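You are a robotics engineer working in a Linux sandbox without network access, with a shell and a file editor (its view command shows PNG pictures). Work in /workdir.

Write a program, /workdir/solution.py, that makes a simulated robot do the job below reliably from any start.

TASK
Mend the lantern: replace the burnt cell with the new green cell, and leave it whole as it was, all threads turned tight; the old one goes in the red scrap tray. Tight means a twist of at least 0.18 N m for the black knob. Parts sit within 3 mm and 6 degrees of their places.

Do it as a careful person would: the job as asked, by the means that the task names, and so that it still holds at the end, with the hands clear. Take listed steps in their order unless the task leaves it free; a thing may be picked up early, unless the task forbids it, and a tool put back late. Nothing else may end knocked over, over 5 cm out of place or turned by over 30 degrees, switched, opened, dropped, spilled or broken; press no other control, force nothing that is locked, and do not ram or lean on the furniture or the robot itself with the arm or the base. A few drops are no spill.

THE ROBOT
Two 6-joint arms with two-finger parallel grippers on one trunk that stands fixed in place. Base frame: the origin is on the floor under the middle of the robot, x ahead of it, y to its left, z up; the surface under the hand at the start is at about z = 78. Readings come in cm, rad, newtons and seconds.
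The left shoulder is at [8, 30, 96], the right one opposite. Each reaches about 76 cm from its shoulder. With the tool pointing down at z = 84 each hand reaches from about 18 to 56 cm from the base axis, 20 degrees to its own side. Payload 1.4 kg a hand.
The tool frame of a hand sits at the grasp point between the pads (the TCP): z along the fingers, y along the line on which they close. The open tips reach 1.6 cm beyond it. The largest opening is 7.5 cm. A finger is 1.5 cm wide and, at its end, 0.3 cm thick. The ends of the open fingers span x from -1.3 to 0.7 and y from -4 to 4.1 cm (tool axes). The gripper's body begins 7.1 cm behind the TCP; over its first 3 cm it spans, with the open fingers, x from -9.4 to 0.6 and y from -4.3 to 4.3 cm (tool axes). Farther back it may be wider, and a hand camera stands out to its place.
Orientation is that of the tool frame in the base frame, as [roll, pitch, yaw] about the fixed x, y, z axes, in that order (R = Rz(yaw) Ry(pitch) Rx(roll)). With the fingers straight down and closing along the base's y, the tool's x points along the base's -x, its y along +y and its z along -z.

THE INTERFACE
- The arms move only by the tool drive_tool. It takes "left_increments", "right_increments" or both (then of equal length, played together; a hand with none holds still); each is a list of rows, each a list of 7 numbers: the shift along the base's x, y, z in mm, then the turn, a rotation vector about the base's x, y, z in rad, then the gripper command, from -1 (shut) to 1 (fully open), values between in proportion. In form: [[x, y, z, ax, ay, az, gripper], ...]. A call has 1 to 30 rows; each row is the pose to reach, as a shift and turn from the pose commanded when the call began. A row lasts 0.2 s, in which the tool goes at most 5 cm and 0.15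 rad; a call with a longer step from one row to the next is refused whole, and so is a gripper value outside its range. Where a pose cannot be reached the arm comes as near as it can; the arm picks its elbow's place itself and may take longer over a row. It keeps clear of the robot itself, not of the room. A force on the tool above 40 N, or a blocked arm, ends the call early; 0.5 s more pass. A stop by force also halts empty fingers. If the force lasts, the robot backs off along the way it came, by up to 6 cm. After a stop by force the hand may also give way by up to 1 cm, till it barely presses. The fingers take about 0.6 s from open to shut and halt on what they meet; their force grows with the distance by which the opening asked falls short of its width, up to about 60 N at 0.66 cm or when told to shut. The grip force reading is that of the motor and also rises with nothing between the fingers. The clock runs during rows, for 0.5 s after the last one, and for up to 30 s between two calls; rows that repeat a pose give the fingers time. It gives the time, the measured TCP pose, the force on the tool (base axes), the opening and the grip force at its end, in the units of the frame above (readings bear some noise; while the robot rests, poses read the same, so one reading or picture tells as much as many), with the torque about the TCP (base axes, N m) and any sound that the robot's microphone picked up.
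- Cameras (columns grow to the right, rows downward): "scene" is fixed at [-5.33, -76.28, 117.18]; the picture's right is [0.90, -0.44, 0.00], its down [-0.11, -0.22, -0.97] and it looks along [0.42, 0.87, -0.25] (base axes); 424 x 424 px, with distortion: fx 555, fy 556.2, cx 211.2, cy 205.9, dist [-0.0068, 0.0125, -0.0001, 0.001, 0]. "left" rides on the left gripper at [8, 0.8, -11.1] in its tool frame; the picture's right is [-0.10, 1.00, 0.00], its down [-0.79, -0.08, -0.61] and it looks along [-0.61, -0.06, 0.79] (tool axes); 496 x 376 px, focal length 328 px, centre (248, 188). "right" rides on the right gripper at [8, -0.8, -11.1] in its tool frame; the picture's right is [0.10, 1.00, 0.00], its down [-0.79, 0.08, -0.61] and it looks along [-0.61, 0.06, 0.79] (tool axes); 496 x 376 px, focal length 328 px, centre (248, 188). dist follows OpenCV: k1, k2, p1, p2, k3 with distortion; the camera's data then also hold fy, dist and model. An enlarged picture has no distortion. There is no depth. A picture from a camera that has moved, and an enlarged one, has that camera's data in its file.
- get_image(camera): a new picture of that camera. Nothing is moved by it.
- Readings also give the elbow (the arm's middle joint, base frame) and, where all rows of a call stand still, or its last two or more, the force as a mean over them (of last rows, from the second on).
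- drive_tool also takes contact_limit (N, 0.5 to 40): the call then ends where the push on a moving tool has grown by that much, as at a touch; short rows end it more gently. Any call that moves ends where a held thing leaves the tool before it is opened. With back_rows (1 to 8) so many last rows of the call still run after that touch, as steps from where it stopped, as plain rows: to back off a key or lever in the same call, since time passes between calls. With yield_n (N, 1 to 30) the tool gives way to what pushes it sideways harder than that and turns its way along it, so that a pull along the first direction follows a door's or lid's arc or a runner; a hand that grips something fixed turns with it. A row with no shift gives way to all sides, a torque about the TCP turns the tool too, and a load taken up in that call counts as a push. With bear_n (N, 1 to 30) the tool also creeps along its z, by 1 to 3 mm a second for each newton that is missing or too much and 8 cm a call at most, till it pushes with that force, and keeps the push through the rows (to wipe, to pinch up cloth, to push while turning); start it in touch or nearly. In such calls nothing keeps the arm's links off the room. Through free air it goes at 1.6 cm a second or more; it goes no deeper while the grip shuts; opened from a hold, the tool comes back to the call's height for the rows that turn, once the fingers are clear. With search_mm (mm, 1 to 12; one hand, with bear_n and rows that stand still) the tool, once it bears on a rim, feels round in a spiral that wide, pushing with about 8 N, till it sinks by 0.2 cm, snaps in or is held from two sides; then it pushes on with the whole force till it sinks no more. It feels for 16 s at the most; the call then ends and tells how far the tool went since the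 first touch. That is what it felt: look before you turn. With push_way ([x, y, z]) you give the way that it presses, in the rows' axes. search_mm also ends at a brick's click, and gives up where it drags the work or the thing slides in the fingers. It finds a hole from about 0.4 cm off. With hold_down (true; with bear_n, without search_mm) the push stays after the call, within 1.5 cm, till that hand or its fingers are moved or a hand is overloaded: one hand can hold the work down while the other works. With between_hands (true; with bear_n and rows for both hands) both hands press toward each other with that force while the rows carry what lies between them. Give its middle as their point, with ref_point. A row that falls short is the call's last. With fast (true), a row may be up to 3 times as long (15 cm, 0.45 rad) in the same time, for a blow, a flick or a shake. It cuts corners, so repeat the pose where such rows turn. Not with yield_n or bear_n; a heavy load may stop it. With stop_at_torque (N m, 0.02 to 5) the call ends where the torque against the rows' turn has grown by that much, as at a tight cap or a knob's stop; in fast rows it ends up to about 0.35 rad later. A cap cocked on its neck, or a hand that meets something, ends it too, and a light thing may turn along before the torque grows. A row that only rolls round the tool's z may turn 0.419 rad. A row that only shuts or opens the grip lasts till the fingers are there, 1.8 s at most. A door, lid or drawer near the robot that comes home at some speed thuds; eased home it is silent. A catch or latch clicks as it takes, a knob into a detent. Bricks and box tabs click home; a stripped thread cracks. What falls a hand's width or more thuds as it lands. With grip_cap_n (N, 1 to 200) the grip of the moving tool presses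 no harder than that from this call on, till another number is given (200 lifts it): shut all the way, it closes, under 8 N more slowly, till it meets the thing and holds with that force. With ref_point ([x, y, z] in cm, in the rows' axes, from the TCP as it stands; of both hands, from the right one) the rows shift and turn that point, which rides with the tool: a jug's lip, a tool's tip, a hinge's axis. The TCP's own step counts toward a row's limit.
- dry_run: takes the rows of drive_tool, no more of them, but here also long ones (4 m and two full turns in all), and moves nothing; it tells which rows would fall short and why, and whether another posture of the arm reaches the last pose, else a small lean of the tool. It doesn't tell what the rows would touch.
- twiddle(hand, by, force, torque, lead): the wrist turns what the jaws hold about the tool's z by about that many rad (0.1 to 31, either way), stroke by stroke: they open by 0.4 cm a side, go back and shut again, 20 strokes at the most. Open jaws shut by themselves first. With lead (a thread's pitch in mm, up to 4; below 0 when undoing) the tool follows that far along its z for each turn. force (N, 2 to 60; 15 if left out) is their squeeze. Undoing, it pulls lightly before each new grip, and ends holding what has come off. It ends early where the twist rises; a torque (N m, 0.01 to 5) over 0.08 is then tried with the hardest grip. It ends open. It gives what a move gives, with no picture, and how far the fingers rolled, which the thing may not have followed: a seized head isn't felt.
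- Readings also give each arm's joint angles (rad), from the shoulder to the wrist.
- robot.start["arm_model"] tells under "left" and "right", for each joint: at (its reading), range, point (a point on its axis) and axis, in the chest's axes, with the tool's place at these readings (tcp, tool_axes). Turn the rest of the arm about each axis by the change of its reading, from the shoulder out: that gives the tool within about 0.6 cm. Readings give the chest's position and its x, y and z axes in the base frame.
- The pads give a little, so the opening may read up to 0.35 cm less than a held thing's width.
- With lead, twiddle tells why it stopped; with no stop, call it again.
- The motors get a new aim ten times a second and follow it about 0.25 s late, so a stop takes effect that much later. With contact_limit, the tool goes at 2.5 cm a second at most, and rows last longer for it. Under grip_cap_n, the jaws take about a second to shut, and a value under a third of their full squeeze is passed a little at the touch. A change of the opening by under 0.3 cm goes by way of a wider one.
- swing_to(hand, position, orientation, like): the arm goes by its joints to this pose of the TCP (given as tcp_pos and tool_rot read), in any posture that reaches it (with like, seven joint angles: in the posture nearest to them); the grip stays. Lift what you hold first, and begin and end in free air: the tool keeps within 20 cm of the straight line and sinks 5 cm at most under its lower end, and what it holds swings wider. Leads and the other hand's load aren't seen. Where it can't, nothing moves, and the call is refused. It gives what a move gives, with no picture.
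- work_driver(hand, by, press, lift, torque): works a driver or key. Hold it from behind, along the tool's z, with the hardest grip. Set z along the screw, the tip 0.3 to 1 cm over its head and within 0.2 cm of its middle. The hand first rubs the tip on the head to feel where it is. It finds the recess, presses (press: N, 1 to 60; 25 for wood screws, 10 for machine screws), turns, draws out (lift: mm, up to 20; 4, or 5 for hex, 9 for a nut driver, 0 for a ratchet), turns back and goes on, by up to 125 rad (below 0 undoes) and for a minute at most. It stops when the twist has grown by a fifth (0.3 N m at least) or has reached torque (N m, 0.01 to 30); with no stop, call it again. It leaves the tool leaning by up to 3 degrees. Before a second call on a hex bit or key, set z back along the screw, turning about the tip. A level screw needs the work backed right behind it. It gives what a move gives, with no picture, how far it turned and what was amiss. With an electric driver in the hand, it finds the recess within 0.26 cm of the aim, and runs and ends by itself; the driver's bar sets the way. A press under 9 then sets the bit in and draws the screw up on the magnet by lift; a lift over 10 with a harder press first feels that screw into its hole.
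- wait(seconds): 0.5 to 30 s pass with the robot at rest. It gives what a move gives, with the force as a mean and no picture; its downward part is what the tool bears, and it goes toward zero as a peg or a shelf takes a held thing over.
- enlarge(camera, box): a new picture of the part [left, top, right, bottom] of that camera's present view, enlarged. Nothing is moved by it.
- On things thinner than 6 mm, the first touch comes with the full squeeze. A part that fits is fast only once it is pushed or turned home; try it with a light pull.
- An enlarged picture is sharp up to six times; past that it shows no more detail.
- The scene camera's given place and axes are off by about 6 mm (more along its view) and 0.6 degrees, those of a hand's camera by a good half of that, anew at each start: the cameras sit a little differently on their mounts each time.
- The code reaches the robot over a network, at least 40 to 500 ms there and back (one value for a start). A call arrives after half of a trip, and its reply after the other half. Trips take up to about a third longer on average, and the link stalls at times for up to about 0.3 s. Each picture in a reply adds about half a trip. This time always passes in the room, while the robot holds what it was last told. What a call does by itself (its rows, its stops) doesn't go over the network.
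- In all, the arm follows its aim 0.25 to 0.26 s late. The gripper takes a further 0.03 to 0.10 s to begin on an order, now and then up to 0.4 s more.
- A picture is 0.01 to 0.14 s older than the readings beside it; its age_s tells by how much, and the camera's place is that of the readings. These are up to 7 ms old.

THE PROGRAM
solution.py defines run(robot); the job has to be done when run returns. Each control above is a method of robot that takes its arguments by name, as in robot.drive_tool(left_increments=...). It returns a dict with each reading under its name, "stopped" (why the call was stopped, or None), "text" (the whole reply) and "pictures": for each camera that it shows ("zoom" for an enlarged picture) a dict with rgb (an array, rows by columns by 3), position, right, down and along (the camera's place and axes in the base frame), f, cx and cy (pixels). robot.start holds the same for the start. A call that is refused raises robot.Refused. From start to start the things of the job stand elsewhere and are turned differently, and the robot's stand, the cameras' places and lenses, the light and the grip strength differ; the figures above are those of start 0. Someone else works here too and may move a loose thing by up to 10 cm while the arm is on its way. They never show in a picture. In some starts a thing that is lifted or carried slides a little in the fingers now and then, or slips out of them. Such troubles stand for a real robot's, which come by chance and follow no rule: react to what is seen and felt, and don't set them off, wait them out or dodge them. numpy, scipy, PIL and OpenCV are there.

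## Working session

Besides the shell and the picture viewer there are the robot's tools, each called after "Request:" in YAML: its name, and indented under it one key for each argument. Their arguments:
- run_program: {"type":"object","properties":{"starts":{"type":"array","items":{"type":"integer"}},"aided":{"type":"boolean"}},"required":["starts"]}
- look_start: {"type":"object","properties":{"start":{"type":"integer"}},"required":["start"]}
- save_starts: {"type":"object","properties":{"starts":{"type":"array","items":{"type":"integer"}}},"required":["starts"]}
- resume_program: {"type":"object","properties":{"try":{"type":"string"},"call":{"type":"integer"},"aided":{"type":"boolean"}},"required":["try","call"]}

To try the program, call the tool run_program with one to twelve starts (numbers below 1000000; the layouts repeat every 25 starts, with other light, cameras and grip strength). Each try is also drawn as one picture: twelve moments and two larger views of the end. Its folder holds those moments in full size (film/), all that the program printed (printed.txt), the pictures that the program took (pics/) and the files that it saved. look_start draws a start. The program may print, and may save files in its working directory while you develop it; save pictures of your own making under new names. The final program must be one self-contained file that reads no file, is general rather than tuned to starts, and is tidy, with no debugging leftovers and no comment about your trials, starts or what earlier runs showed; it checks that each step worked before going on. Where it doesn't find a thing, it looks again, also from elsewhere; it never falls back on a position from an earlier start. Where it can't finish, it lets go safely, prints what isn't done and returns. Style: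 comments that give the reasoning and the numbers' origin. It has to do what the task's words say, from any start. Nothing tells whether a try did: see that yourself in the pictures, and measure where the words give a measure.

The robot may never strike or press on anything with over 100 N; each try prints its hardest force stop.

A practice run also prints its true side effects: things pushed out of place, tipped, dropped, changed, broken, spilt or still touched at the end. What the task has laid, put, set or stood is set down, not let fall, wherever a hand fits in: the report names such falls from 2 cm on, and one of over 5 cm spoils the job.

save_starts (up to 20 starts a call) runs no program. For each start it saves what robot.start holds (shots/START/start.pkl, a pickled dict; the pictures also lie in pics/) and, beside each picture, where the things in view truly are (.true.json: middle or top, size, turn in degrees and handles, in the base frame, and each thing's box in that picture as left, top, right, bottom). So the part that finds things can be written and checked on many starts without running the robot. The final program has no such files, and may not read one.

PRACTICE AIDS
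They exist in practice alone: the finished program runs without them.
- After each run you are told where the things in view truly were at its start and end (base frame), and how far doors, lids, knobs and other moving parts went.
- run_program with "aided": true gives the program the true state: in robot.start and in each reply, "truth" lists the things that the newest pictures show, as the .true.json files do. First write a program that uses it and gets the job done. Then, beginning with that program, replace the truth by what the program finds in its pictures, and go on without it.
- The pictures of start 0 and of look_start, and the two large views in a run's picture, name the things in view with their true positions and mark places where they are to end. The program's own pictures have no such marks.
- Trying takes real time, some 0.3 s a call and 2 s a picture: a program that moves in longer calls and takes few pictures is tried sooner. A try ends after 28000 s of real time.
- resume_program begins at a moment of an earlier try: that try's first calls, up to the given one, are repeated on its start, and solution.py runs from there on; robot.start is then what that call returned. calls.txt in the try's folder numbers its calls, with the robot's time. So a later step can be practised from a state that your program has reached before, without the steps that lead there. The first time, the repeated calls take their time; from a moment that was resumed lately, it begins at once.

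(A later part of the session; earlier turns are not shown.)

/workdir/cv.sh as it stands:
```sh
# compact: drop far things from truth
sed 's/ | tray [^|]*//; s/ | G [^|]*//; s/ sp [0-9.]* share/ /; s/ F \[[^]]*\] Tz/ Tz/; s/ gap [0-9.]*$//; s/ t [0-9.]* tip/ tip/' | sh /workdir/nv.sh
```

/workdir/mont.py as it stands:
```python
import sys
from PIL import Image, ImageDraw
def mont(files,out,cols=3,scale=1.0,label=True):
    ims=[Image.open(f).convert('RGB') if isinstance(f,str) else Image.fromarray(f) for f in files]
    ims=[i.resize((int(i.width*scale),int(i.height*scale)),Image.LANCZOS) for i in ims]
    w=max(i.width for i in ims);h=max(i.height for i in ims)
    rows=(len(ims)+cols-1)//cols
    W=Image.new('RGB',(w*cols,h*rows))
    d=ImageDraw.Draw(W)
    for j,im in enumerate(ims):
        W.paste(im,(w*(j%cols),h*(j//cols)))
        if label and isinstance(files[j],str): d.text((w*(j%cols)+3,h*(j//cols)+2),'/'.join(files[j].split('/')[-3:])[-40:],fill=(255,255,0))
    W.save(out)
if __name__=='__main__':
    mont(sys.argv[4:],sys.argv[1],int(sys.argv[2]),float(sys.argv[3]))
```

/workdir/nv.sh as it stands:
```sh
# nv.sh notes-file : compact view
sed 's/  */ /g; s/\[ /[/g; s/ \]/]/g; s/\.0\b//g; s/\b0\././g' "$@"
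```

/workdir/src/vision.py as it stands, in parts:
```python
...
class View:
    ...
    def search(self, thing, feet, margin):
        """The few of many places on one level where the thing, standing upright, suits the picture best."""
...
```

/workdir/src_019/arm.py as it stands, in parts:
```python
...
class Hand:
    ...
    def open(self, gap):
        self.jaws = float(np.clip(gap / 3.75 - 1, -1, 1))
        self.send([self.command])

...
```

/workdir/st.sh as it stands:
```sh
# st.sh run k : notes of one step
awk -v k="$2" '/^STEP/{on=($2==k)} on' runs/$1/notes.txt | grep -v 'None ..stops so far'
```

```bash
cd /workdir; sh st.sh 021_start125 10 | sh cv.sh | cut -c1-230 | head -c 14000
```

```text
STEP 10 put on the light tower call 281 t 483.8 real 790
 > fetch light tower 30
 < way_in (0, 30) light tower [43.52 28.04 78.86] [30, 36, 42, 48, 54] rise 2200
 > take light tower 0 30
 mv 283 tip [38.19 28.38 5.02] err [.01 .05 -.14] [.2 .2 .2] P 0 Tz -.06
 fit 284 light tower .94 foot [43.31 28.03 -.14] tilt [.2 .1] moved [-.2 -. -.2]
 = rel head 1 || gc 41.5 15.9 82.5 y-57 | gc 41.5 18.8 82.5 y-90 | T 46.6 28.6 82.1 y-44| H 46.6 42.3 79.9 y-23 | K 39.4 4.1 79.6 y-162 | B 41.6 17.3 86.2 y-90
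 mv 285 tip [42.03 28.17 2.29] err [.3 .06 .33] [.1 -.5 .2] P 0 Tz .08
 fit 286 light tower .97 foot [43.33 28.08 -.16] tilt [.2 -.] moved [.04 .04 -.03]
 = rel head 1 || gc 41.5 15.9 82.5 y-57 | T 46.6 28.6 82.1 y-44| H 46.6 42.3 79.9 y-23 | K 39.4 4.1 79.6 y-162 | B 41.6 17.3 86.2 y-90
 mv 287 tip [43.16 27.97 1.13] err [.18 -.11 .2] [-.2 -.3 -.1] P 0 Tz .06
 mv 288 tip [42.99 28.01 .87] err [.01 -.08 -.06] [-.1 . -.1] P 0 Tz -.02
 shut 20 5.94 18.3
 > lift
 mv 290 tip [39.91 28.2 5.05] err [-.07 -.02 -.05] [. .1 .] P 0 Tz -.01
 ## TROUBLE the light tower has left the fingers
 > free_hand
 mv 293 tip [34.92 28.43 9.08] err [.13 -.03 .15] [-. -.3 -.1] P 0 Tz -.01
 > take_stock
 mv 294 tip [27.74 22.15 14.16] err [-.03 .04 .01] [.3 .5 .] P 0 Tz .06
 fit 295 lantern .84 foot [38.26 16.88 -.05] tilt [-.3 .2] moved [.1 -. -.05]
 = rel head 1 || gc 41.5 15.9 82.5 y-57 | gc 41.5 18.8 82.5 y-90 | T 45.6 28.6 82.1 y-41| H 46.6 42.3 79.9 y-23 | K 39.4 4.1 79.6 y-162 | bc 44.4 -15.1 82.4 y129 | B 41.6 17.3 86.2 y-90
 < see_button True rise 2200
 > find_part light tower
 > find light tower 1 -3
 mv 296 tip [27.22 35.67 22.77] err [-.02 -.01 -.23] [.2 .5 -.1] P 0 Tz -.08
 fit 297 light tower .40 foot [58.48 9.99 -.1] tilt [-. .2] moved [.1 .59 -.1]
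 fit 297 light tower .51 foot [62.58 40.42 -.01] tilt [. -.2] moved [.02 -.41 -.01]
 fit 297 light tower .72 foot [42.37 28.25 -.06] tilt [-.1 .4] moved [.04 .01 -.06]
 mv 298 tip [31.38 24.78 10.09] err [.04 .04 -.02] [.1 .1 -.] P 0 Tz -.06
 fit 299 light tower .79 foot [42.33 28.14 -.18] tilt [-.2 .1] moved [-.04 -.12 -.11]
 > fetch light tower 30
 < way_in (0, 30) light tower [42.33 28.14 78.62] [30, 36, 42, 48, 54] rise 2200
 > take light tower 0 30
 mv 301 tip [36.94 28.41 4.92] err [-.04 -.01 -.] [-.1 . .3] P 0 Tz .06
 fit 302 light tower .88 foot [42.29 28.08 -.13] tilt [. .1] moved [-.04 -.06 .04]
 = rel head 1 || gc 41.5 15.9 82.5 y-57 | gc 41.5 18.8 82.5 y-90 | T 45.6 28.6 82.1 y-41| H 46.6 42.3 79.9 y-23 | K 39.4 4.1 79.6 y-162 | B 41.6 17.3 86.2 y-90
 mv 303 tip [40.71 28.19 2.13] err [.01 .02 .17] [.2 -.1 -.2] P 0 Tz .03
 fit 304 light tower .85 foot [42.28 28.08 -.14] tilt [. .1] moved [-. .01 -.01]
 = rel head 1 || gc 41.5 15.9 82.5 y-57 | gc 41.5 18.8 82.5 y-90 | T 45.6 28.6 82.1 y-41| H 46.6 42.3 79.9 y-23 | K 39.4 4.1 79.6 y-162 | B 41.6 17.3 86.2 y-90
 mv 305 tip [42. 28.11 .96] err [.06 . .] [.1 -. .] P 0 Tz -.02
 shut 20 5.91 17.4
 > lift
 mv 307 tip [38.87 28.25 4.93] err [-.29 . -.21] [. .5 .] P 0 Tz .01
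 fit 308 light tower 1.00 foot [38.95 28.26 3.77] tilt [.9 -.] moved [-. .01 .04]
 fit 308 light tower 1.00 foot [38.95 28.26 3.75] tilt [1.3 -.1] moved [.02 .01 .03]
 = held [1.01 .01 2.65] pitch .4 || gc 41.5 15.9 82.5 y-57 | gc 41.5 18.8 82.5 y-90 | T 42.2 28.8 85.7 y-41 t1| H 46.6 42.3 79.9 y-23 | K 39.4 4.1 79.6 y-162 | B 41.6 17.3 86.2 y-90
 < way_in (np.float64(20.16774038656689), np.float64(30.262243598952562)) light tower [38.25 16.89 83.55] [np.float64(30.262243598952562)] rise 2200
 > insert light tower 20.2
 > line_up light tower 20.2 0
 mv 309 tip [31.81 17.09 16.98] err [-.29 -.02 -.23] [-.2 .5 -.] P 0 Tz -.07
 fit 310 light tower .91 foot [31.87 17.06 15.81] tilt [.8 .4] moved [-.01 -.02 -.01]
 fit 310 light tower .89 foot [31.88 17.06 15.77] tilt [1.3 .4] moved [.03 -.02 -.04]
 = held [1.03 -.02 2.64] pitch .7 || gc 41.5 15.9 82.5 y-57 | gc 41.5 18.8 82.5 y-90 | T 35.1 17.5 97.7 y-41 t1| H 46.6 42.3 79.9 y-23 | K 39.4 4.1 79.6 y-162 | B 41.6 17.3 86.2 y-90
 fit 311 lantern .90 foot [38.25 16.98 .2] tilt [-.1 -.2] moved [-.01 .07 .2]
 = rel [-6.36 .22 15.62] head 1 || gc 41.5 15.9 82.5 y-57 | gc 41.5 18.8 82.5 y-90 | T 35.1 17.5 97.7 y-41 t1| H 46.6 42.3 79.9 y-23 | K 39.4 4.1 79.6 y-162 | B 41.6 17.3 86.2 y-90
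 mv 312 tip [35.06 17. 17.1] err [-.07 -.07 -.16] [.1 .7 .1] P 0 Tz .05
 fit 313 lantern .87 foot [38.24 16.98 .06] tilt [. .] moved [-. .02 .06]
 = rel [-3.12 .03 15.87] head 1 || gc 41.5 15.9 82.5 y-57 | gc 41.5 18.8 82.5 y-90 | T 38.4 17.4 98 y-41| H 46.6 42.3 79.9 y-23 | K 39.4 4.1 79.6 y-162 | B 41.6 17.3 86.2 y-90
 mv 314 tip [38.02 17.12 16.65] err [-.14 .1 -.17] [.3 .4 .2] P 0 Tz .08
 fit 315 lantern .91 foot [38.25 16.94 .03] tilt [-. -.1] moved [. -.06 .03]
 = rel [-.16 .2 15.45] head 1 || gc 41.5 15.9 82.5 y-57 | gc 41.5 18.8 82.5 y-90 | T 41.4 17.6 97.5 y-40| H 46.6 42.3 79.9 y-23 | K 39.4 4.1 79.6 y-162 | B 41.6 17.3 86.2 y-90
 mv 316 tip [38.18 16.92 16.8] err [.01 -.01 -.01] [. .1 -.4] P 0 Tz .06
 mv 317 tip [38.23 17. 14.1] err [.06 .07 .1] [. -.2 -.1] P 0 Tz -.08
 mv 318 tip [38.15 16.9 12.14] err [-.02 -.03 -.17] [-.2 -.1 .3] P .5 Tz .02
 fit 319 lantern .87 foot [38.13 16.83 .18] tilt [-. -.] moved [-.11 -.1 .18]
 = rel [.1 .05 10.79] head 1 || gc 41.5 15.9 82.5 y-57 | gc 41.5 18.8 82.5 y-90 | T 41.5 17.5 93 y-40 t1| H 46.6 42.3 79.9 y-23 | K 39.4 4.1 79.6 y-162 | B 41.6 17.4 86.2 y-90
 mv 320 tip [38.12 16.85 6.99] err [.07 . .04] [. -. .1] P .5 Tz .09
 > lower 
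 mv 321 tip [38.09 16.87 5.94] err [.02 .03 .39] [-.1 -.3 .] P .5 Tz 0
 > let_go lantern
 mv 324 tip [33.33 17.06 10.1] err [.19 .04 .11] [. -.5 .] P 0 Tz -.08
 fit 325 lantern .88 foot [38.18 16.75 .22] tilt [-.1 -.1] moved [.04 -.1 .22]
 = rel head 1 || gc 41.5 15.9 82.5 y-57 | T 41.6 17.4 86.9 y-41| H 46.6 42.3 79.9 y-23 | K 39.4 4.1 79.6 y-162 | B 41.6 17.4 86.2 y-90
 fit 325 light tower .86 foot [38.18 16.78 4.54] tilt [-.2 -.2] moved [-. .04 -.48]
 < seat_miss -.4803824725408985 light tower rise 2200
```

```bash
cd /workdir; grep -E '^STEP|G [0-9]' runs/021_start125/notes.txt | grep -oE '^STEP [0-9]+|[GT] [0-9.]+ [0-9.]+ [0-9.]+ y[-0-9]+( t[0-9]+)?' | uniq | tr '\n' ';' | sed 's/STEP/\nSTEP/g' | cut -c1-900; ls runs/021_start125/pics | sed -n '1,400p' | awk -F_ '$1>=280 && $1<=345' | grep png | tr '\n' ' '
```

```text
STEP 0;
STEP 1;T 43.5 15 86.9 y-90;G 43.5 15 88.5 y-90;T 43.5 15 86.9 y-90;G 43.5 15 88.5 y-90;T 43.5 15 86.9 y-90;G 43.5 15 88.5 y-90;T 43.5 15 86.9 y-90;G 43.5 15 88.5 y-90;T 43.5 15 86.9 y-90;G 43.5 15 88.5 y-90;
STEP 2;
STEP 3;
STEP 4;T 43.5 15 86.9 y-90;G 43.5 15 88.5 y-90;T 43.5 15 86.9 y-90;G 43.5 15 88.5 y-90;T 43.4 15.1 86.9 y-87;G 43.4 15.1 88.5 y-87;T 43.3 15.2 86.9 y-87;G 43.3 15.2 88.5 y-86;T 43.2 15.2 86.9 y-86;G 43.2 15.2 88.5 y-86;T 43.1 15.5 86.9 y-82;G 43.1 15.5 88.5 y-82;T 43 15.6 86.9 y-79;G 43 15.6 88.5 y-79;T 42.9 15.7 86.9 y-78;G 42.9 15.7 88.5 y-78;T 42.8 15.8 86.9 y-75;G 42.8 15.8 88.5 y-75;T 42.7 15.9 86.9 y-73;G 42.7 15.9 88.5 y-74;T 42.6 16 86.9 y-71;G 42.6 16 88.5 y-71;T 42.5 16.2 86.9 y-68;G 42.5 16.2 88.5 y-68;T 42.4 16.4 86.9 y-65;G 42.4 16.4 88.5 y-64;T 42.4 16.4 86.9 y-65;G 42.4 16.4 88.5 y-64;T 42.4 16.4 86.9 y-65;G 42.4 16.4 88.5 y-64;
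STEP 5;T 42.4 16.4 86.9 y-65;G 42.4 16.4 88.5 y-64;T 42.4 16.4 86.9 y-65;G 42.4 16.4 88.5 y-64;T 42.4 16.4 86.9 y-65;G 42.4 16.4 88.5 y-64;T 42.4 16.4 86.9 y-65;G 42.4 16.4 88.5 y-64;T 42.4 16.4 86.9 y-65;G 42.4 16.4 88.5 y-64;T 42.4 16.4 86.9 y-65;G 42.4 16.4 88.5 y-64;
STEP 6;T 42.4 16.4 86.9 y-65;G 42.4 16.4 88.5 y-64;T 42.4 16.4 86.9 y-65;G 42.4 16.4 88.5 y-64;T 42.4 16.4 86.9 y-65;G 42.4 16.4 88.5 y-64;T 38.5 17.8 98 y-64 t1;G 38.5 17.8 99.6 y-65 t1;T 45 28.7 86.3 y-44 t1;G 45 28.7 87.9 y-44 t1;T 46.6 28.6 82.1 y-44;G 46.6 28.6 83.7 y-44;
STEP 7;T 46.6 28.6 82.1 y-44;G 46.6 28.6 83.7 y-44;T 46.6 28.6 82.1 y-44;G 46.6 28.6 83.7 y-44;T 46.6 28.6 82.1 y-44;G 46.6 28.6 83.7 y-44;T 46.6 28.6 82.1 y-44;G 46.6 28.6 83.7 y-44;T 46.6 28.6 82.1 y-44;G 46.6 28.6 83.7 y-44;T 46.6 28.6 82.1 y-44;G 46.6 28.6 83.7 y-44;T 46.6 28.6 82.1 y-44;G 46.6 28.6 83.7 y-44;T 46.6 28.6 82.1 y-44;G 46.6 28.6 83.7 y-44;T 46.6 28.6 82.1 y-44;G 46.6 28.6 83.7 y-44;T 46.6 28.6 82.1 y-44;G 46.6 28.6 83.7 y-44;
STEP 8;T 46.6 28.6 82.1 y-44;G 46.6 28.6 83.7 y-44;T 46.6 28.6 82.1 y-44;G 46.6 28.6 83.7 y-44;T 46.6 28.6 82.1 y-44;G 46.6 28.6 83.7 y-44;T 46.6 28.6 82.1 y-44;G 46.6 28.6 83.7 y-44;T 46.6 28.6 82.1 y-44;G 46.6 28.6 83.7 y-44;T 46.6 28.6 82.1 y-44;G 46.6 28.6 83.7 y-44;T 46.6 28.6 82.1 y-44;G 46.6 28.6 83.7 y-44;T 46.6 28.6 82.1 y-44;G 46.6 28.6 83.7 y-44;T 46.6 28.6 82.1 y-44;G 46.6 28.6 83.7 y-44;
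STEP 9;T 46.6 28.6 82.1 y-44;G 46.6 28.6 83.7 y-44;T 46.6 28.6 82.1 y-44;G 46.6 28.6 83.7 y-44;T 46.6 28.6 82.1 y-44;G 46.6 28.6 83.7 y-44;T 46.6 28.6 82.1 y-44;G 46.6 28.6 83.7 y-44;
STEP 10;T 46.6 28.6 82.1 y-44;G 46.6 28.6 83.7 y-44;T 46.6 28.6 82.1 y-44;G 46.6 28.6 83.7 y-44;T 45.6 28.6 82.1 y-41;G 44.4 28.7 83.8 y-42 t9;T 45.6 28.6 82.1 y-41;G 44.4 28.7 83.8 y-42 t9;T 45.6 28.6 82.1 y-41;G 44.4 28.7 83.8 y-42 t9;T 42.2 28.8 85.7 y-41 t1;G 41 28.8 87.5 y-42 t8;T 35.1 17.5 97.7 y-41 t1;G 33.9 17.6 99.5 y-42 t9;T 35.1 17.5 97.7 y-41 t1;G 33.9 17.6 99.5 y-42 t9;T 38.4 17.4 98 y-41;G 37.2 17.4 99.7 y-41 t9;T 41.4 17.6 97.5 y-40;G 40.1 17.6 99.3 y-41 t9;T 41.5 17.5 93 y-40 t1;G 40.3 17.5 94.8 y-41 t10;T 41.6 17.4 86.9 y-41;G 40.4 17.5 88.6 y-42 t9;
STEP 11;T 41.6 17.4 86.9 y-41;G 40.4 17.5 88.6 y-42 t9;T 41.6 17.4 86.9 y-41;G 40.4 17.5 88.6 y-42 t9;T 41.6 17.4 86.9 y-41;G 40.4 17.5 88.6 y-42 t9;T 41.6 17.4 86.9 y-41;G 40.4 17.5 88.6 y-42 t9;T 41.6 17.4 86.9 y-41;G 40.4 17.5 88.6 y-42 t9;T 41.6 17.4 86.9 y-41;G 40.4 17.5 88.6 y-42 t9;T 41.6 17.4 86.9 y-41;G 40.4 17.5 88.6 y-42 t9;T 41.6 17.4 86.9 y-41;G 40.4 17.5 88.6 y-42 t9;T 41.6 17.4 86.9 y-41;G 40.5 17.4 88.7 y-41 t3;T 41.6 17.4 86.9 y-41;G 40.5 17.4 88.7 y-41 t3;T 41.6 17.4 86.9 y-41;G 40.5 17.4 88.7 y-41 t3;T 41.6 17.4 86.9 y-41;G 40.5 17.4 88.7 y-41 t3;T 41.6 17.4 86.9 y-41;G 40.5 17.4 88.7 y-41 t3;T 41.6 17.4 86.9 y-41;G 40.5 17.4 88.7 y-41 t3;T 41.6 17.4 86.9 y-40;G 40.4 17.5 88.6 y-41 t8;T 41.6 17.4 86.9 y-40;G 40.4 17.5 88.6 y-41 t8;T 41.6 17.4 86.9 y-40;G 40.4 17.5 88.6 y-41 t8;T 41.6 17.4 86.9 y-40;G 40.4 17.5 88.6 y-41 t8;T 41.6 17.4 86.9 y-40;G 40.4 17.5 88.6 y-41 t8
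281_zoom.png 282_left.png 284_left.png 287_left.png 292_left.png 298_left.png 300_left.png 303_left.png 307_left.png 321_left.png 324_left.png 326_left.png 335_left.png 337_left.png 340_left.png 343_left.png 345_left.png 
```

```bash
cd /workdir; P=runs/021_start125/pics; python3 mont.py m.png 3 1 $P/287_left.png $P/298_left.png $P/300_left.png $P/303_left.png $P/307_left.png $P/326_left.png; ls $P | grep png | tail -40 | tr '\n' ' '
```

```text
443_left.png 448_left.png 452_zoom.png 454_zoom.png 455_left.png 457_left.png 459_left.png 465_left.png 472_left.png 474_left.png 475_left.png 480_left.png 481_left.png 482_left.png 484_left.png 485_left.png 487_left.png 490_left.png 492_left.png 497_left.png 498_left.png 501_left.png 502_left.png 504_left.png 507_left.png 509_left.png 514_left.png 515_left.png 517_left.png 518_left.png 520_left.png 523_left.png 525_left.png 530_left.png 531_left.png 534_left.png 535_left.png 537_left.png 540_left.png 542_left.png 
```

View /workdir/m.png

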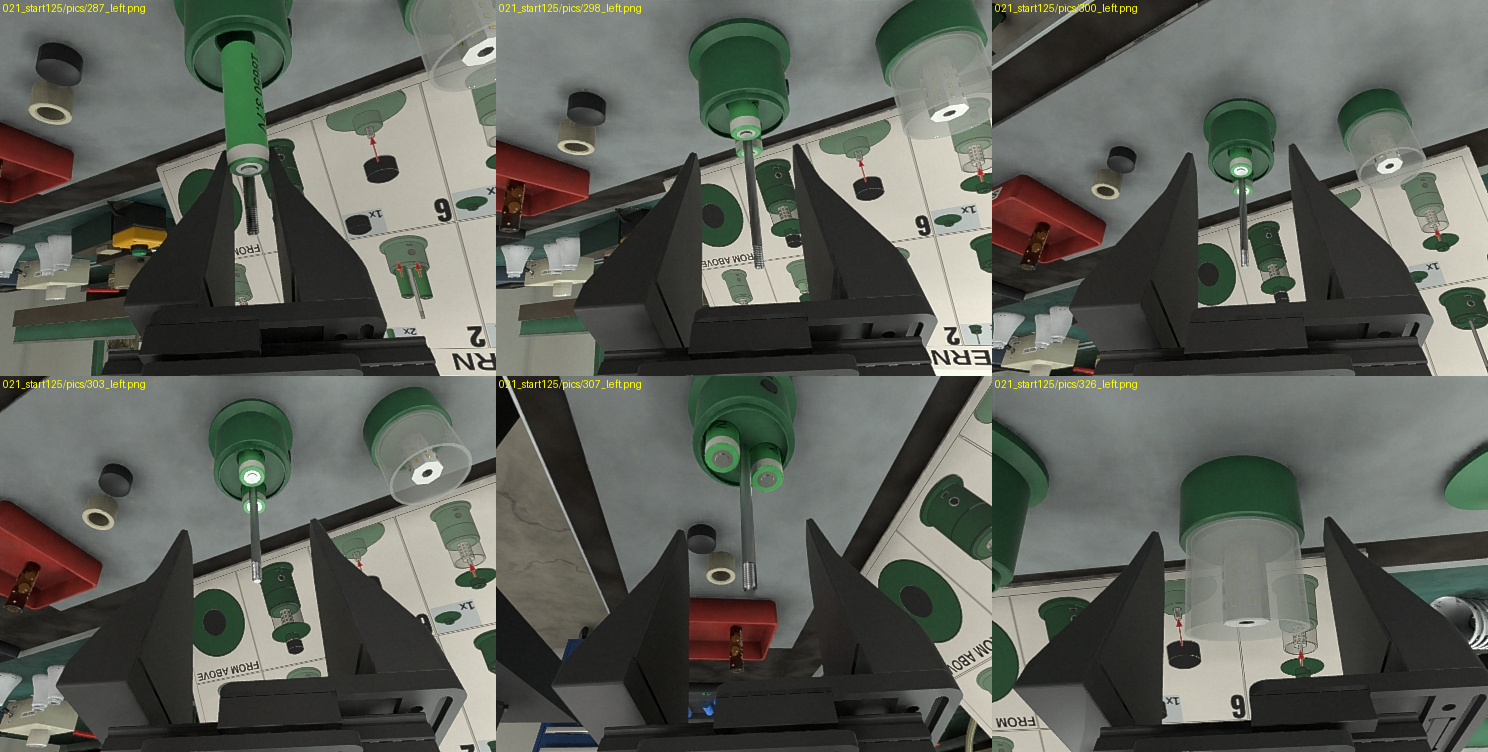

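```bash
cd /workdir; cat util.py | head -60; cat showfit.py; python3 showfit.py 1 3 021_start125:286 021_start125:299 021_start125:302 021_start125:304 021_start125:308 021_start125:325
```

```text
import sys,json,glob,pickle,numpy as np
sys.path.insert(0,'/workdir/src')
from PIL import Image
from mont import mont
np.set_printoptions(precision=2,suppress=True,linewidth=200)
def load(f):
    p=json.load(open(f[:-4]+'.json'));p['rgb']=np.array(Image.open(f).convert('RGB'));return p
def logs(d):
    out=[]
    with open(d+'/log.pkl','rb') as f:
        while True:
            try: out.append(pickle.load(f))
            except EOFError: return out
def looks(d,side='left'):
    """(file, log entry) of each picture the program took"""
    fs=sorted((f for f in glob.glob(d+'/pics/*.png') if not f.split('/')[-1].startswith('000')),key=lambda f:int(f.split('/')[-1].split('_')[0]))
    L=[e for e in logs(d) if e['kind']=='look']
    assert len(fs)==len(L),(len(fs),len(L))
    return {e['n']:(f,e) for f,e in zip(fs,L)}
def view(fe):
    import cv2
    from vision import View,Pose
    f,e=fe;v=View(load(f));v.pose=Pose(*e['pose']);tool=Pose(*e['tool']);g=e['r'][e['side']+'_finger_gap']/2
    for side in (-1, 1):
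        o=np.array([(0.8, g - 0.15, 1.8), (-1, g - 0.15, 1.6), (0.8, g + 0.4, 1.8), (0.9, g - 0.2, -6), (0.9, g + 3.2, -6), (-9, g - 0.2, -6)])
        cv2.fillConvexPoly(v.covered, cv2.convexHull(v.project(tool(o*[1, side, 1])).round().astype(np.int32)), 1)
    cv2.fillConvexPoly(v.covered, cv2.convexHull(v.project(tool([(x, y, -6) for x in (0.9, -9.4) for y in (-7, 7)])).round().astype(np.int32)), 1)
    v.tool=tool;return v
def draw(v,things,scale=1,circles=()):
    import cv2
    im=cv2.resize(np.clip(v.rgb*1.2,0,255).astype(np.uint8),None,fx=scale,fy=scale,interpolation=cv2.INTER_CUBIC)
    for t in things:
        if not any(c.look for c in t.cones): continue
        lk,uv,ways,_=pix(v,t,[o for o in things if o is not t])
        if not len(uv): continue
        off,st=v.edges(uv,ways,lk,2.5)
        for u,g in zip(uv,(np.abs(off)<1.3)&(st>.07)): cv2.circle(im,tuple(((u+.5)*scale-.5).round().astype(int).tolist()),1,(255,255,0) if g else (255,0,0),-1)
    for pose,r,z in circles:
        a=np.linspace(0,6.283,48)
        for u in v.project(pose(np.c_[r*np.cos(a),r*np.sin(a),0*a+z])): cv2.circle(im,tuple(((u+.5)*scale-.5).round().astype(int).tolist()),1,(255,0,255),-1)
    return im

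def pix(v,t,others=()):
    p,n,lk=v.outline(t,others,True);w=(n@v.pose.R)[:,:2];f=np.linalg.norm(w,axis=1)
    return lk,v.project(p),w/f[:,None],v.f[0]/((p-v.pose.p)@v.pose.axis)/f
"""python3 showfit.py scale cols run:call ... : draws last fit at these calls"""
from util import *
from vision import *
import cv2
def fits(run):
    return [e for e in logs(run) if e['kind']=='fit']
def things(e,key='found'):
    return [Thing(e['name'],[Cone(*c) for c in e['cones']],Pose(*e[key]))]+[Thing(n,[Cone(*c) for c in cs],Pose(*p)) for n,cs,p in e['others']]
if __name__=='__main__':
    sc,cols=float(sys.argv[1]),int(sys.argv[2]);ims=[]
    for a in sys.argv[3:]:
        run,n=a.split(':');run='runs/'+run;n=int(n)
        L=looks(run);v=view(L[n]);F=[e for e in fits(run) if e['n']==n]
        if F: v.pose=Pose(*F[-1]['view'])
        im=draw(v,things(F[-1]) if F else [],sc)
        cv2.putText(im,a,(5,15),0,.5,(255,255,0));ims.append(im)
    h,w=max(i.shape[0] for i in ims),max(i.shape[1] for i in ims)
    W=np.zeros((h*-(-len(ims)//cols),w*cols,3),np.uint8)
    for k,im in enumerate(ims): W[k//cols*h:k//cols*h+im.shape[0],k%cols*w:k%cols*w+im.shape[1]]=im
    Image.fromarray(W).save('m.png')
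```

View /workdir/m.png

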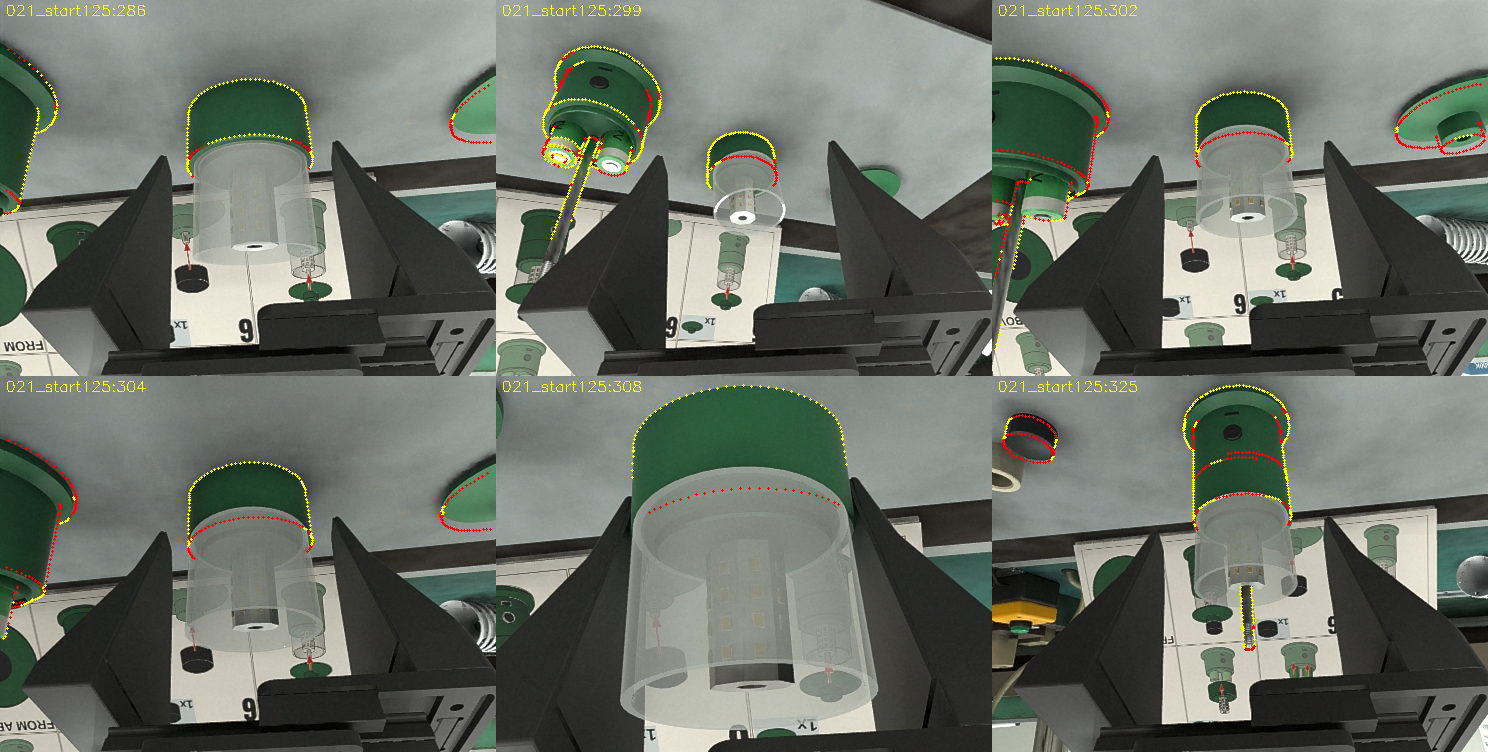

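```bash
cd /workdir; for r in 021_start130 021_start144 021_start133; do echo == $r; grep -A16 '> shift_lantern' runs/$r/notes.txt | grep -E 'shift_l|mv|shut' | sed 's/ t [0-9.]* tip/ tip/' | sh nv.sh | cut -c1-150 | head -30; done | head -c 9000
```

```text
== 021_start130
 > shift_lantern 0 [39. 16. 78.8]
 mv 37 tip [42.84 7.71 17.81] err [-.05 .23 -.23] [.2 .1 .3] P 0 F [4. -2. 2.] Tz .06 gap 5.5
 mv 39 tip [46.95 4.62 14.2] err [.07 -.06 .1] [-.2 -.3 -.2] P 0 F [-6. 5. -3.] Tz -.03 gap 5.5
 mv 40 tip [47.12 4.6 14.3] err [.22 .02 .2] [-.2 -.7 .2] P 0 F [-2. 2. -.] Tz -.05 gap 5.5
 mv 42 tip [46.71 4.9 13.84] err [.01 -.12 -.11] [.1 .3 -.] P 0 F [6. -5. 2.] Tz .08 gap 5.5
 mv 43 tip [46.67 4.97 13.48] err [-.06 -.09 -.47] [.3 .5 -.3] P 0 F [6. -6. 2.] Tz .02 gap 5.5
 shut 40 2.68 38.4
 mv 45 tip [46.21 5.23 15.] err [-.54 -.06 -.26] [.7 1.4 .] P 0 F [-2. 1. -2.] Tz -.01 gap 2.68
 mv 46 tip [37.96 16.41 14.4] err [-.56 -.14 -.85] [.9 2. -.3] P 0 F [5. -4. -2.] Tz .03 gap 2.68
 > shift_lantern -118.9 [37.26 16.55 78.97]
 mv 238 tip [32.32 18.57 15.54] err [.07 -.08 .07] [-.3 . -.2] P 0 F [-3. 3. -3.] Tz -.03 gap 5.5
 mv 240 tip [37.13 16.63 11.58] err [.22 .05 .16] [-.2 -.9 .3] P 0 F [-4. 3. -2.] Tz -.03 gap 5.5
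 mv 241 tip [36.91 16.22 11.58] err [-.07 -.07 .16] [-.3 -.3 -.1] P 0 F [-4. 2. -2.] Tz -.07 gap 5.5
 mv 243 tip [36.91 16.24 11.34] err [-.08 -.03 -.05] [-.1 .2 -.1] P 0 F [-4. 1. -2.] Tz -.02 gap 5.5
 shut 40 .5 49.8
 mv 245 tip [36.65 16.47 12.12] err [-.15 .27 -.57] [.6 1. -.] P 0 F [-. 1. -6.] Tz -.02 gap .5
 mv 246 tip [37.07 16.99 12.33] err [-.09 -.16 -.36] [.7 .6 .2] P 0 F [-5. 2. -4.] Tz .06 gap .5
 mv 247 tip [36.8 17.13 11.45] err [-.28 -.39 .56] [.5 1.1 .3] P .5 F [1. -. 11.] Tz .02 gap .5
 > shift_lantern 111.6 [36.65 17.01 78.83]
 mv 331 tip [31.58 18.99 15.27] err [-.02 -.15 -.06] [.1 -.2 -.2] P 0 F [-3. 2. -2.] Tz -.06 gap 5.51
 mv 333 tip [36.57 16.91 11.53] err [.34 -.17 .14] [-.3 -1. -.2] P 0 F [-5. 1. -1.] Tz .08 gap 5.51
 mv 334 tip [36.69 17.32 11.55] err [.11 .12 .16] [-.2 -.1 .] P 0 F [-4. . -2.] Tz .08 gap 5.51
 mv 336 tip [36.76 17.29 11.41] err [.03 .2 .04] [-.2 -.2 .2] P 0 F [2. -. 2.] Tz -.02 gap 5.51
 mv 337 tip [36.43 17.37 11.24] err [-.1 -.09 -.13] [. .3 .1] P 0 F [4. -1. 1.] Tz .02 gap 5.51
 shut 40 .5 50
 mv 339 tip [36.42 17.42 12.4] err [-.13 -.09 -.27] [.4 .7 .1] P 0 F [-1. . -6.] Tz -.01 gap .5
 mv 340 tip [36.16 16.82 12.32] err [-.19 .01 -.36] [.1 .8 -.3] P 0 F [-3. 2. -4.] Tz -.06 gap .5
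== 021_start144
 > shift_lantern 0 [39. 13. 78.8]
 mv 27 tip [43.05 16.41 18.06] err [-. .04 .04] [-.4 -. .2] P 0 F [-6. 2. -3.] Tz .03 gap 5.51
 mv 29 tip [47.51 14.78 14.19] err [-.09 .01 .15] [-.2 .2 .] P 0 F [-6. 3. -1.] Tz -.03 gap 5.51
 mv 30 tip [47.66 14.77 14.05] err [.05 .04 .02] [-.1 -. -.1] P 0 F [. -1. 3.] Tz .04 gap 5.51
 shut 40 2.7 34.8
 mv 33 tip [47.09 15.04 14.42] err [-.46 .04 -.85] [.7 1.6 .1] P 0 F [-7. 2. -6.] Tz -.07 gap 2.7
 mv 34 tip [38.53 13.27 14.28] err [-.11 .01 -.99] [1. 1.3 .3] P 0 F [5. -3. -1.] Tz -.02 gap 2.7
 mv 35 tip [38.35 13.4 14.11] err [-.36 .07 .65] [.3 .6 -.1] P .5 F [2. -2. 4.] Tz .05 gap 2.7
 mv 38 tip [38.72 13.17 14.12] err [.04 -. .16] [-.3 -.3 -.1] P 0 F [-3. -. .] Tz .07 gap 5.48
 > shift_lantern -122.2 [38.05 13.61 78.92]
 mv 222 tip [33.27 16.07 15.61] err [.02 . .19] [. -.1 -.] P 0 F [-4. 3. -3.] Tz -.03 gap 5.71
 mv 224 tip [38.02 13.63 11.57] err [.32 .05 .11] [-.4 -1. .1] P 0 F [-4. 2. -.] Tz .02 gap 5.48
 mv 225 tip [37.79 13.37 11.47] err [.06 -.05 .01] [-.3 . -.1] P 0 F [-3. 3. -2.] Tz -.08 gap 5.48
 shut 40 .52 35.7
 mv 228 tip [37.41 13.56 12.29] err [-.15 .27 -.44] [.4 1. .2] P 0 F [-2. 1. -4.] Tz .05 gap .52
 mv 229 tip [37.81 14.02 12.32] err [-.1 -.14 -.41] [.5 .8 .] P 0 F [-5. 2. -3.] Tz .07 gap .52
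 mv 230 tip [37.59 14.1 11.44] err [-.19 -.37 .52] [.4 .9 -.2] P .5 F [1. -. 10.] Tz -.08 gap .52
 mv 233 tip [37.75 13.66 11.32] err [.08 -.01 -.1] [-.2 -.1 -.2] P 0 F [3. -1. .] Tz -.04 gap 5.48
 > shift_lantern 115.6 [37.53 13.94 78.91]
 mv 304 tip [32.79 16.34 15.55] err [.1 -.03 .14] [-.2 . .] P 0 F [-4. 3. -2.] Tz -.07 gap 5.54
 mv 306 tip [37.45 14. 11.67] err [.26 . .22] [-.6 -.7 .] P 0 F [-4. 4. -1.] Tz .02 gap 5.54
 mv 307 tip [37.54 14.48 11.47] err [-.15 .07 .02] [.2 -.2 .2] P 0 F [-5. 2. -1.] Tz .07 gap 5.54
 mv 309 tip [37.55 14.09 11.49] err [.12 .06 .13] [. -.4 -.2] P 0 F [-3. 2. -1.] Tz .03 gap 5.54
 mv 310 tip [37.58 14.18 11.41] err [.02 .1 .04] [-.2 -.1 .1] P 0 F [. . 1.] Tz .02 gap 5.54
 shut 40 .52 35.5
 mv 312 tip [37.11 14.52 11.97] err [-.31 -.3 -.7] [.8 1.2 .1] P 0 F [. 1. -6.] Tz .01 gap .52
 mv 313 tip [36.85 14. 12.17] err [-.25 .26 -.5] [.7 1.1 -.1] P 0 F [-4. 3. -4.] Tz -.09 gap .52
 > shift_lantern 37 [48. 14.49 78.8]
 mv 521 tip [30.47 18.4 17.97] err [.04 .1 .] [.2 -. .3] P 0 F [-3. 2. -2.] Tz -.02 gap 5.45
 mv 523 tip [34.8 16.14 14.05] err [-.02 -.08 .02] [-.2 .2 -.] P 0 F [-4. 4. -2.] Tz 0 gap 5.45
== 021_start133
 > shift_lantern -111.8 [42.4 19.81 79.]
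 mv 191 tip [37.14 21.26 15.74] err [-.03 -.02 .25] [-.1 -.4 -.1] P 0 F [-4. 2. -3.] Tz -.05 gap 6.01
 mv 193 tip [42.54 19.68 11.74] err [.6 -.02 .26] [-.4 -1.2 -.1] P 0 F [-5. 2. -1.] Tz -.03 gap 5.72
 mv 194 tip [42. 19.48 11.63] err [-.06 -.05 .15] [. -.2 -.2] P 0 F [-4. 2. -2.] Tz -.06 gap 5.93
 shut 40 .52 35.8
 mv 197 tip [41.77 19.54 12.62] err [-.14 .11 -.12] [.2 .5 -.1] P 0 F [-2. 1. -4.] Tz -.01 gap .52
 mv 198 tip [42.04 20.21 12.32] err [-.11 -.09 -.42] [.5 .9 .3] P 0 F [-6. 1. -4.] Tz .06 gap .52
 mv 199 tip [41.72 20.29 11.67] err [-.3 -.39 .73] [.3 .5 -.1] P .5 F [4. -2. 5.] Tz .08 gap .52
 mv 202 tip [42.08 19.79 11.26] err [.13 -.06 -.18] [.1 .1 -.1] P 0 F [5. . 1.] Tz -.03 gap 5.51
 > shift_lantern 106 [41.88 19.9 78.87]
 mv 265 tip [36.65 21.38 15.45] err [-.01 -.01 .08] [-.2 -.3 -.1] P 0 F [-5. 2. -2.] Tz -.06 gap 5.51
 mv 267 tip [41.9 19.93 11.55] err [.39 -. .11] [-.2 -.6 -.] P 0 F [-5. 2. -1.] Tz -.04 gap 5.51
 mv 268 tip [41.79 20.29 11.64] err [. .07 .21] [-.1 . .1] P 0 F [-6. 1. -2.] Tz .08 gap 5.51
 mv 270 tip [41.77 20.3 11.42] err [-.11 .13 .05] [-. -.1 .3] P 0 F [. -. 1.] Tz .01 gap 5.51
 mv 271 tip [41.72 20.13 11.42] err [.03 .03 .05] [-. -.1 .] P 0 F [2. -1. 1.] Tz .01 gap 5.51
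 shut 40 .52 36.3
 mv 273 tip [41.33 20.23 12.28] err [-.18 -.28 -.39] [.3 1. -.] P 0 F [-1. 1. -4.] Tz -.02 gap .52
 mv 274 tip [41.35 19.73 12.34] err [-.14 .17 -.33] [.1 .8 -.2] P 0 F [-3. 1. -3.] Tz -.05 gap .52
 > shift_lantern 11.8 [42.58 19.87 78.8]
 mv 466 tip [35.08 22.06 17.9] err [-.14 -.05 -.06] [-. .2 .2] P 0 F [-4. 1. -3.] Tz -.07 gap 5.46
 mv 468 tip [39.85 20.91 14.07] err [-.05 .04 .05] [. .1 .1] P 0 F [-6. 1. -1.] Tz .01 gap 5.46
 mv 469 tip [40.08 20.79 14.11] err [.18 -.02 .09] [-.3 -.4 .2] P 0 F [-2. . -1.] Tz .04 gap 5.46
 mv 471 tip [39.75 20.77 13.85] err [-.14 -.02 -.16] [.2 .5 .] P 0 F [-3. 1. -1.] Tz -.02 gap 5.46
 mv 472 tip [39.91 20.73 13.91] err [.02 . -.09] [.1 .2 .] P 0 F [2. -1. -1.] Tz -.01 gap 5.46
 shut 40 2.68 34.8
 mv 474 tip [39.54 20.82 14.61] err [-.34 -.05 -.7] [.4 1. .] P 0 F [-1. 1. -5.] Tz -.02 gap 2.68
 mv 475 tip [42. 20.1 14.73] err [-.22 .09 -.58] [.5 1.4 .1] P 0 F [-4. 3. -5.] Tz -.04 gap 2.68
```

```bash
cd /workdir; for r in 021_start144 021_start139 021_start143 021_start130; do echo == $r; sh st.sh $r 12 | grep -oE 'B [0-9.]+ [0-9.]+ [0-9.]+ y[-0-9]+( t[0-9]+)?|shut [0-9]+' | uniq | tr '\n' ';' | cut -c1-1000; echo; done; cat shots/4/pics/*scene*.true.json 2>/dev/null | head -c 300; ls shots/4
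```

```text
== 021_start144
B 37.3 14.9 86.2 y-91;shut 25;B 37.3 14.9 86.2 y-91;B 36.7 15.2 86.2 y-91;shut 40;B 36.7 15.2 86.2 y-91;shut 40;B 36.7 15.2 86.2 y-91;shut 40;B 36.7 15.2 86.2 y-92;shut 40;B 36.7 15.2 86.2 y-92;shut 40;B 36.7 15.2 86.2 y-92;shut 40;B 36.6 15.3 86.2 y-93;shut 40;B 36.6 15.3 86.2 y-93;shut 40;B 36.6 15.3 86.2 y-93;shut 40;B 36.6 15.3 86.2 y-94;shut 40;B 36.6 15.3 86.2 y-94;shut 40;B 36.6 15.4 86.2 y-95;shut 60;B 36.1 16.4 86.2 y-122;shut 60;B 35.8 16.4 86.2 y-127;

== 021_start139
B 38.1 21.1 86.2 y-89;shut 25;B 38.1 21.1 86.2 y-89;B 37.6 21.3 86.2 y-89;shut 40;B 37.5 21.4 86.2 y-91;shut 40;B 37.4 21.4 86.2 y-93;shut 40;B 37 21.5 86.2 y-101;shut 40;B 36.9 21.6 86.2 y-103;shut 40;B 36.8 21.6 86.2 y-105;shut 40;B 36.6 21.7 86.2 y-108;shut 40;B 36.6 21.7 86.2 y-108;shut 40;B 36.5 21.8 86.2 y-111;shut 40;B 36.4 21.8 86.2 y-113;shut 40;B 36.2 21.9 86.2 y-116;shut 60;B 36.1 22 86.2 y-119;shut 60;B 36 22 86.2 y-123;

== 021_start143
B 38.4 23.4 86.2 y-92;shut 25;B 38.4 23.4 86.2 y-92;B 38.3 23.5 86.2 y-92;B 37.9 24.2 86.2 y-93;shut 40;B 37.9 24.2 86.2 y-93;shut 40;B 37.9 24.3 86.2 y-93;shut 40;B 37.9 24.3 86.2 y-94;shut 40;B 37.9 24.3 86.2 y-94;shut 40;B 37.9 24.3 86.2 y-94;shut 40;B 37.9 24.3 86.2 y-95;shut 40;B 37.9 24.3 86.2 y-95;shut 40;B 37.9 24.3 86.2 y-95;shut 40;B 37.9 24.3 86.2 y-96;shut 40;B 37.9 24.3 86.2 y-96;shut 40;B 37.8 24.3 86.2 y-97;shut 40;B 37.8 24.3 86.2 y-97;shut 60;B 37.2 24.2 86.2 y-110;shut 60;B 37.2 24.1 86.2 y-111;

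== 021_start130
B 37.7 17.5 86.2 y-91;shut 25;B 37.7 17.5 86.2 y-91;B 37.7 17.6 86.2 y-91;B 37.5 18.6 86.2 y-91;shut 40;B 37.4 18.6 86.2 y-93;shut 40;B 37.4 18.6 86.2 y-94;shut 40;B 37.3 18.6 86.2 y-95;shut 40;B 37.2 18.6 86.2 y-96;shut 40;B 37 18.6 86.2 y-99;shut 40;B 36.8 18.6 86.2 y-102;shut 40;B 36.5 18.6 86.2 y-107;shut 40;B 36 18.6 86.2 y-115;shut 40;B 33.6 18.8 86 y-129 t12;shut 40;

{"time_s": 0.0, "things": [{"name": "green cell", "centre": [38.6, 15.9, 82.0], "size": [1.8, 1.8, 6.5], "yaw": 54.0, "tilt": 0, "foot_top_z": [78.8, 85.3], "box": [195, 175, 204, 198]}, {"name": "light tower", "centre": [48.5, 15.0, 86.9], "size": [6.0, 6.0, 6.6], "yaw": -90.0, "tilt": 0, "foot_toppics
start.pkl
```

```bash
cd /workdir; cat > t25.py <<'E'
import re,glob,numpy as np
out=[]
for d in sorted(glob.glob('runs/019_start*')+glob.glob('runs/021_start*')+glob.glob('runs/018_start*')):
    k=0
    for l in open(d+'/notes.txt'):
        if l.startswith('STEP'): k=int(l.split()[1])
        m=re.search(r'fit (\d+) lantern sp ([\d.]+) share ([\d.]+) foot \[(.*?)\] tilt \[(.*?)\]',l)
        if m and k>=2 and float(m[3])>.55:
            out.append((np.hypot(*map(float,m[5].split())),float(m[4].split()[2]),d[5:],k,int(m[1]),float(m[2]),float(m[3])))
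out.sort(reverse=True)
print(len(out),np.percentile([o[0] for o in out],[50,90,99]))
for o in out[:25]: print('%.1f %.2f'%o[:2],*o[2:])
E
python3 t25.py; cat ed.py; cat t18.py | head -40; cat build.py; cat sims.sh
```

```text
2894 [0.2236068  0.60579338 1.92958898]
13.9 -0.01 021_start134 12 461 1.0 0.97
13.3 0.04 021_start134 12 464 1.0 1.0
12.5 -0.03 021_start134 12 472 1.0 0.95
12.0 -0.02 021_start134 12 475 1.0 1.0
11.4 -0.05 021_start130 12 524 1.0 0.94
10.9 -0.10 021_start134 12 486 1.0 0.99
10.9 -0.09 021_start134 12 483 1.0 0.96
10.7 -0.13 021_start134 12 509 1.0 0.91
10.6 -0.16 021_start134 12 497 1.0 0.93
10.6 -0.03 021_start130 12 527 1.0 0.93
9.6 -0.41 021_start134 12 507 0.8 0.99
9.6 -0.03 021_start130 12 535 1.0 0.89
9.5 -0.38 021_start134 12 495 0.8 0.99
9.5 -0.04 021_start130 12 538 1.0 0.92
9.3 -0.16 021_start130 12 552 0.6 0.72
8.5 -0.05 021_start130 12 549 1.0 0.92
8.3 -0.05 021_start130 12 546 1.0 0.89
2.6 -0.11 021_start125 11 355 1.0 0.87
2.5 0.27 021_start125 11 489 1.0 0.66
2.4 0.27 021_start125 11 358 0.3333333333333333 0.65
2.4 0.18 021_start125 11 441 1.0 0.68
2.3 0.28 021_start125 11 451 1.0 0.68
2.3 0.01 021_start125 11 375 1.0 0.83
2.1 0.19 021_start125 11 473 1.0 0.69
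2.1 0.19 021_start125 11 457 1.0 0.68
class Ed:
    def __init__(s,f): s.f='/workdir/src/'+f+'.py';s.s=open(s.f).read()
    def __call__(s,a,b):
        assert s.s.count(a)==1,(s.s.count(a),a)
        s.s=s.s.replace(a,b);open(s.f,'w').write(s.s)
    def method(s,name,text):
        """replace a whole method"""
        import re
        m=list(re.finditer(r'^    def '+name+r'\(.*?(?=^    def |^    # [A-Z]|^    @|^\S|\Z)',s.s,re.S|re.M));assert len(m)==1,(name,len(m))
        m=m[0];old=m.group(0);tail=old[len(old.rstrip('\n')):]
        s.s=s.s[:m.start()]+(text.strip('\n')+tail if text else '')+s.s[m.end():];open(s.f,'w').write(s.s)
from util import *
from job import *
def job_at(run,k):
    cp=pickle.load(open(f'runs/{run}/cp_{k}.pkl','rb'));st=cp['start'];st['pictures']['left']['rgb']=np.zeros((376,496,3),np.uint8)
    class R: start=st
    j=Job(R);P={p.name:p for p in j.parts}
    for o,d in[(j.hand,cp['hand']),(j,cp['job'])]+list(zip(j.parts,cp['parts'])):
        for a,v in d.items(): a=='home' or setattr(o,a,(v[1],Pose(*v[2:])) if v[0]=='A' else Pose(*v[1:]) if v[0]=='P' else P[v[1]] if v[0]=='N' else v[1])
    return j
if __name__=='__main__':
  for s in (25,31,37,42,36):
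    j=job_at(f'017_start{s}',3);h=j.hand
    print(s,h.shoulder,j.body.p,apart(j.body.p,h.shoulder).round(1),np.degrees(h.chain.range[[3,5]]).round(0).tolist(),np.degrees(h.errors[:11]).round(1))
    for lean in(10,15):
      for side in(-1,1):
        q=h.posture
        for yaw in range(0,125,5):
            q,sp=h.motors(j.pinch(j.body(UP*15.5),side*yaw,lean),q)
            if sp<.1: print('   ',lean,side*yaw,round(sp,2),np.degrees(q).round(0),end='');break
      print()
import sys,re
out=''
cp=[a for a in sys.argv[1:] if a.endswith('.pkl')]
for f in [a for a in sys.argv[1:] if a not in cp]:
    s=open('src/'+f+'.py').read()
    s=re.sub(r'^from (geo|vis0|vision|arm|devlog|parts|job) import \*\n','',s,flags=re.M)
    out+=s.strip('\n')+'\n\n\n'
if cp:
    import pickle;print('resume at call',pickle.load(open(cp[0],'rb'))['n']);out=out.replace('RESUME=None','RESUME=pickle.loads(%r)'%open(cp[0],'rb').read())
open('solution.py','w').write(out.rstrip('\n')+'\n')
cd /workdir; echo "$@" | tr ' ' '\n' | OMP_NUM_THREADS=1 OPENBLAS_NUM_THREADS=1 xargs -P2 -I{} sh -c 'python3 sim2.py {} > /tmp/so{}.txt 2>&1'
for s in "$@"; do echo "== $s $(grep -v '^grip' /tmp/so$s.txt | tail -3 | cut -c1-110 | tr '\n' ' ')"; grep -E 'TROUBLE|< work_spot|TIGHT WAY|< span' /tmp/sim$s/notes.txt | sed 's/ rise.*//; s/\(span [0-9]* [0-9]*\).*/\1/' | sh nv.sh | uniq | head -24 | tr '\n' ';'; echo; done
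```

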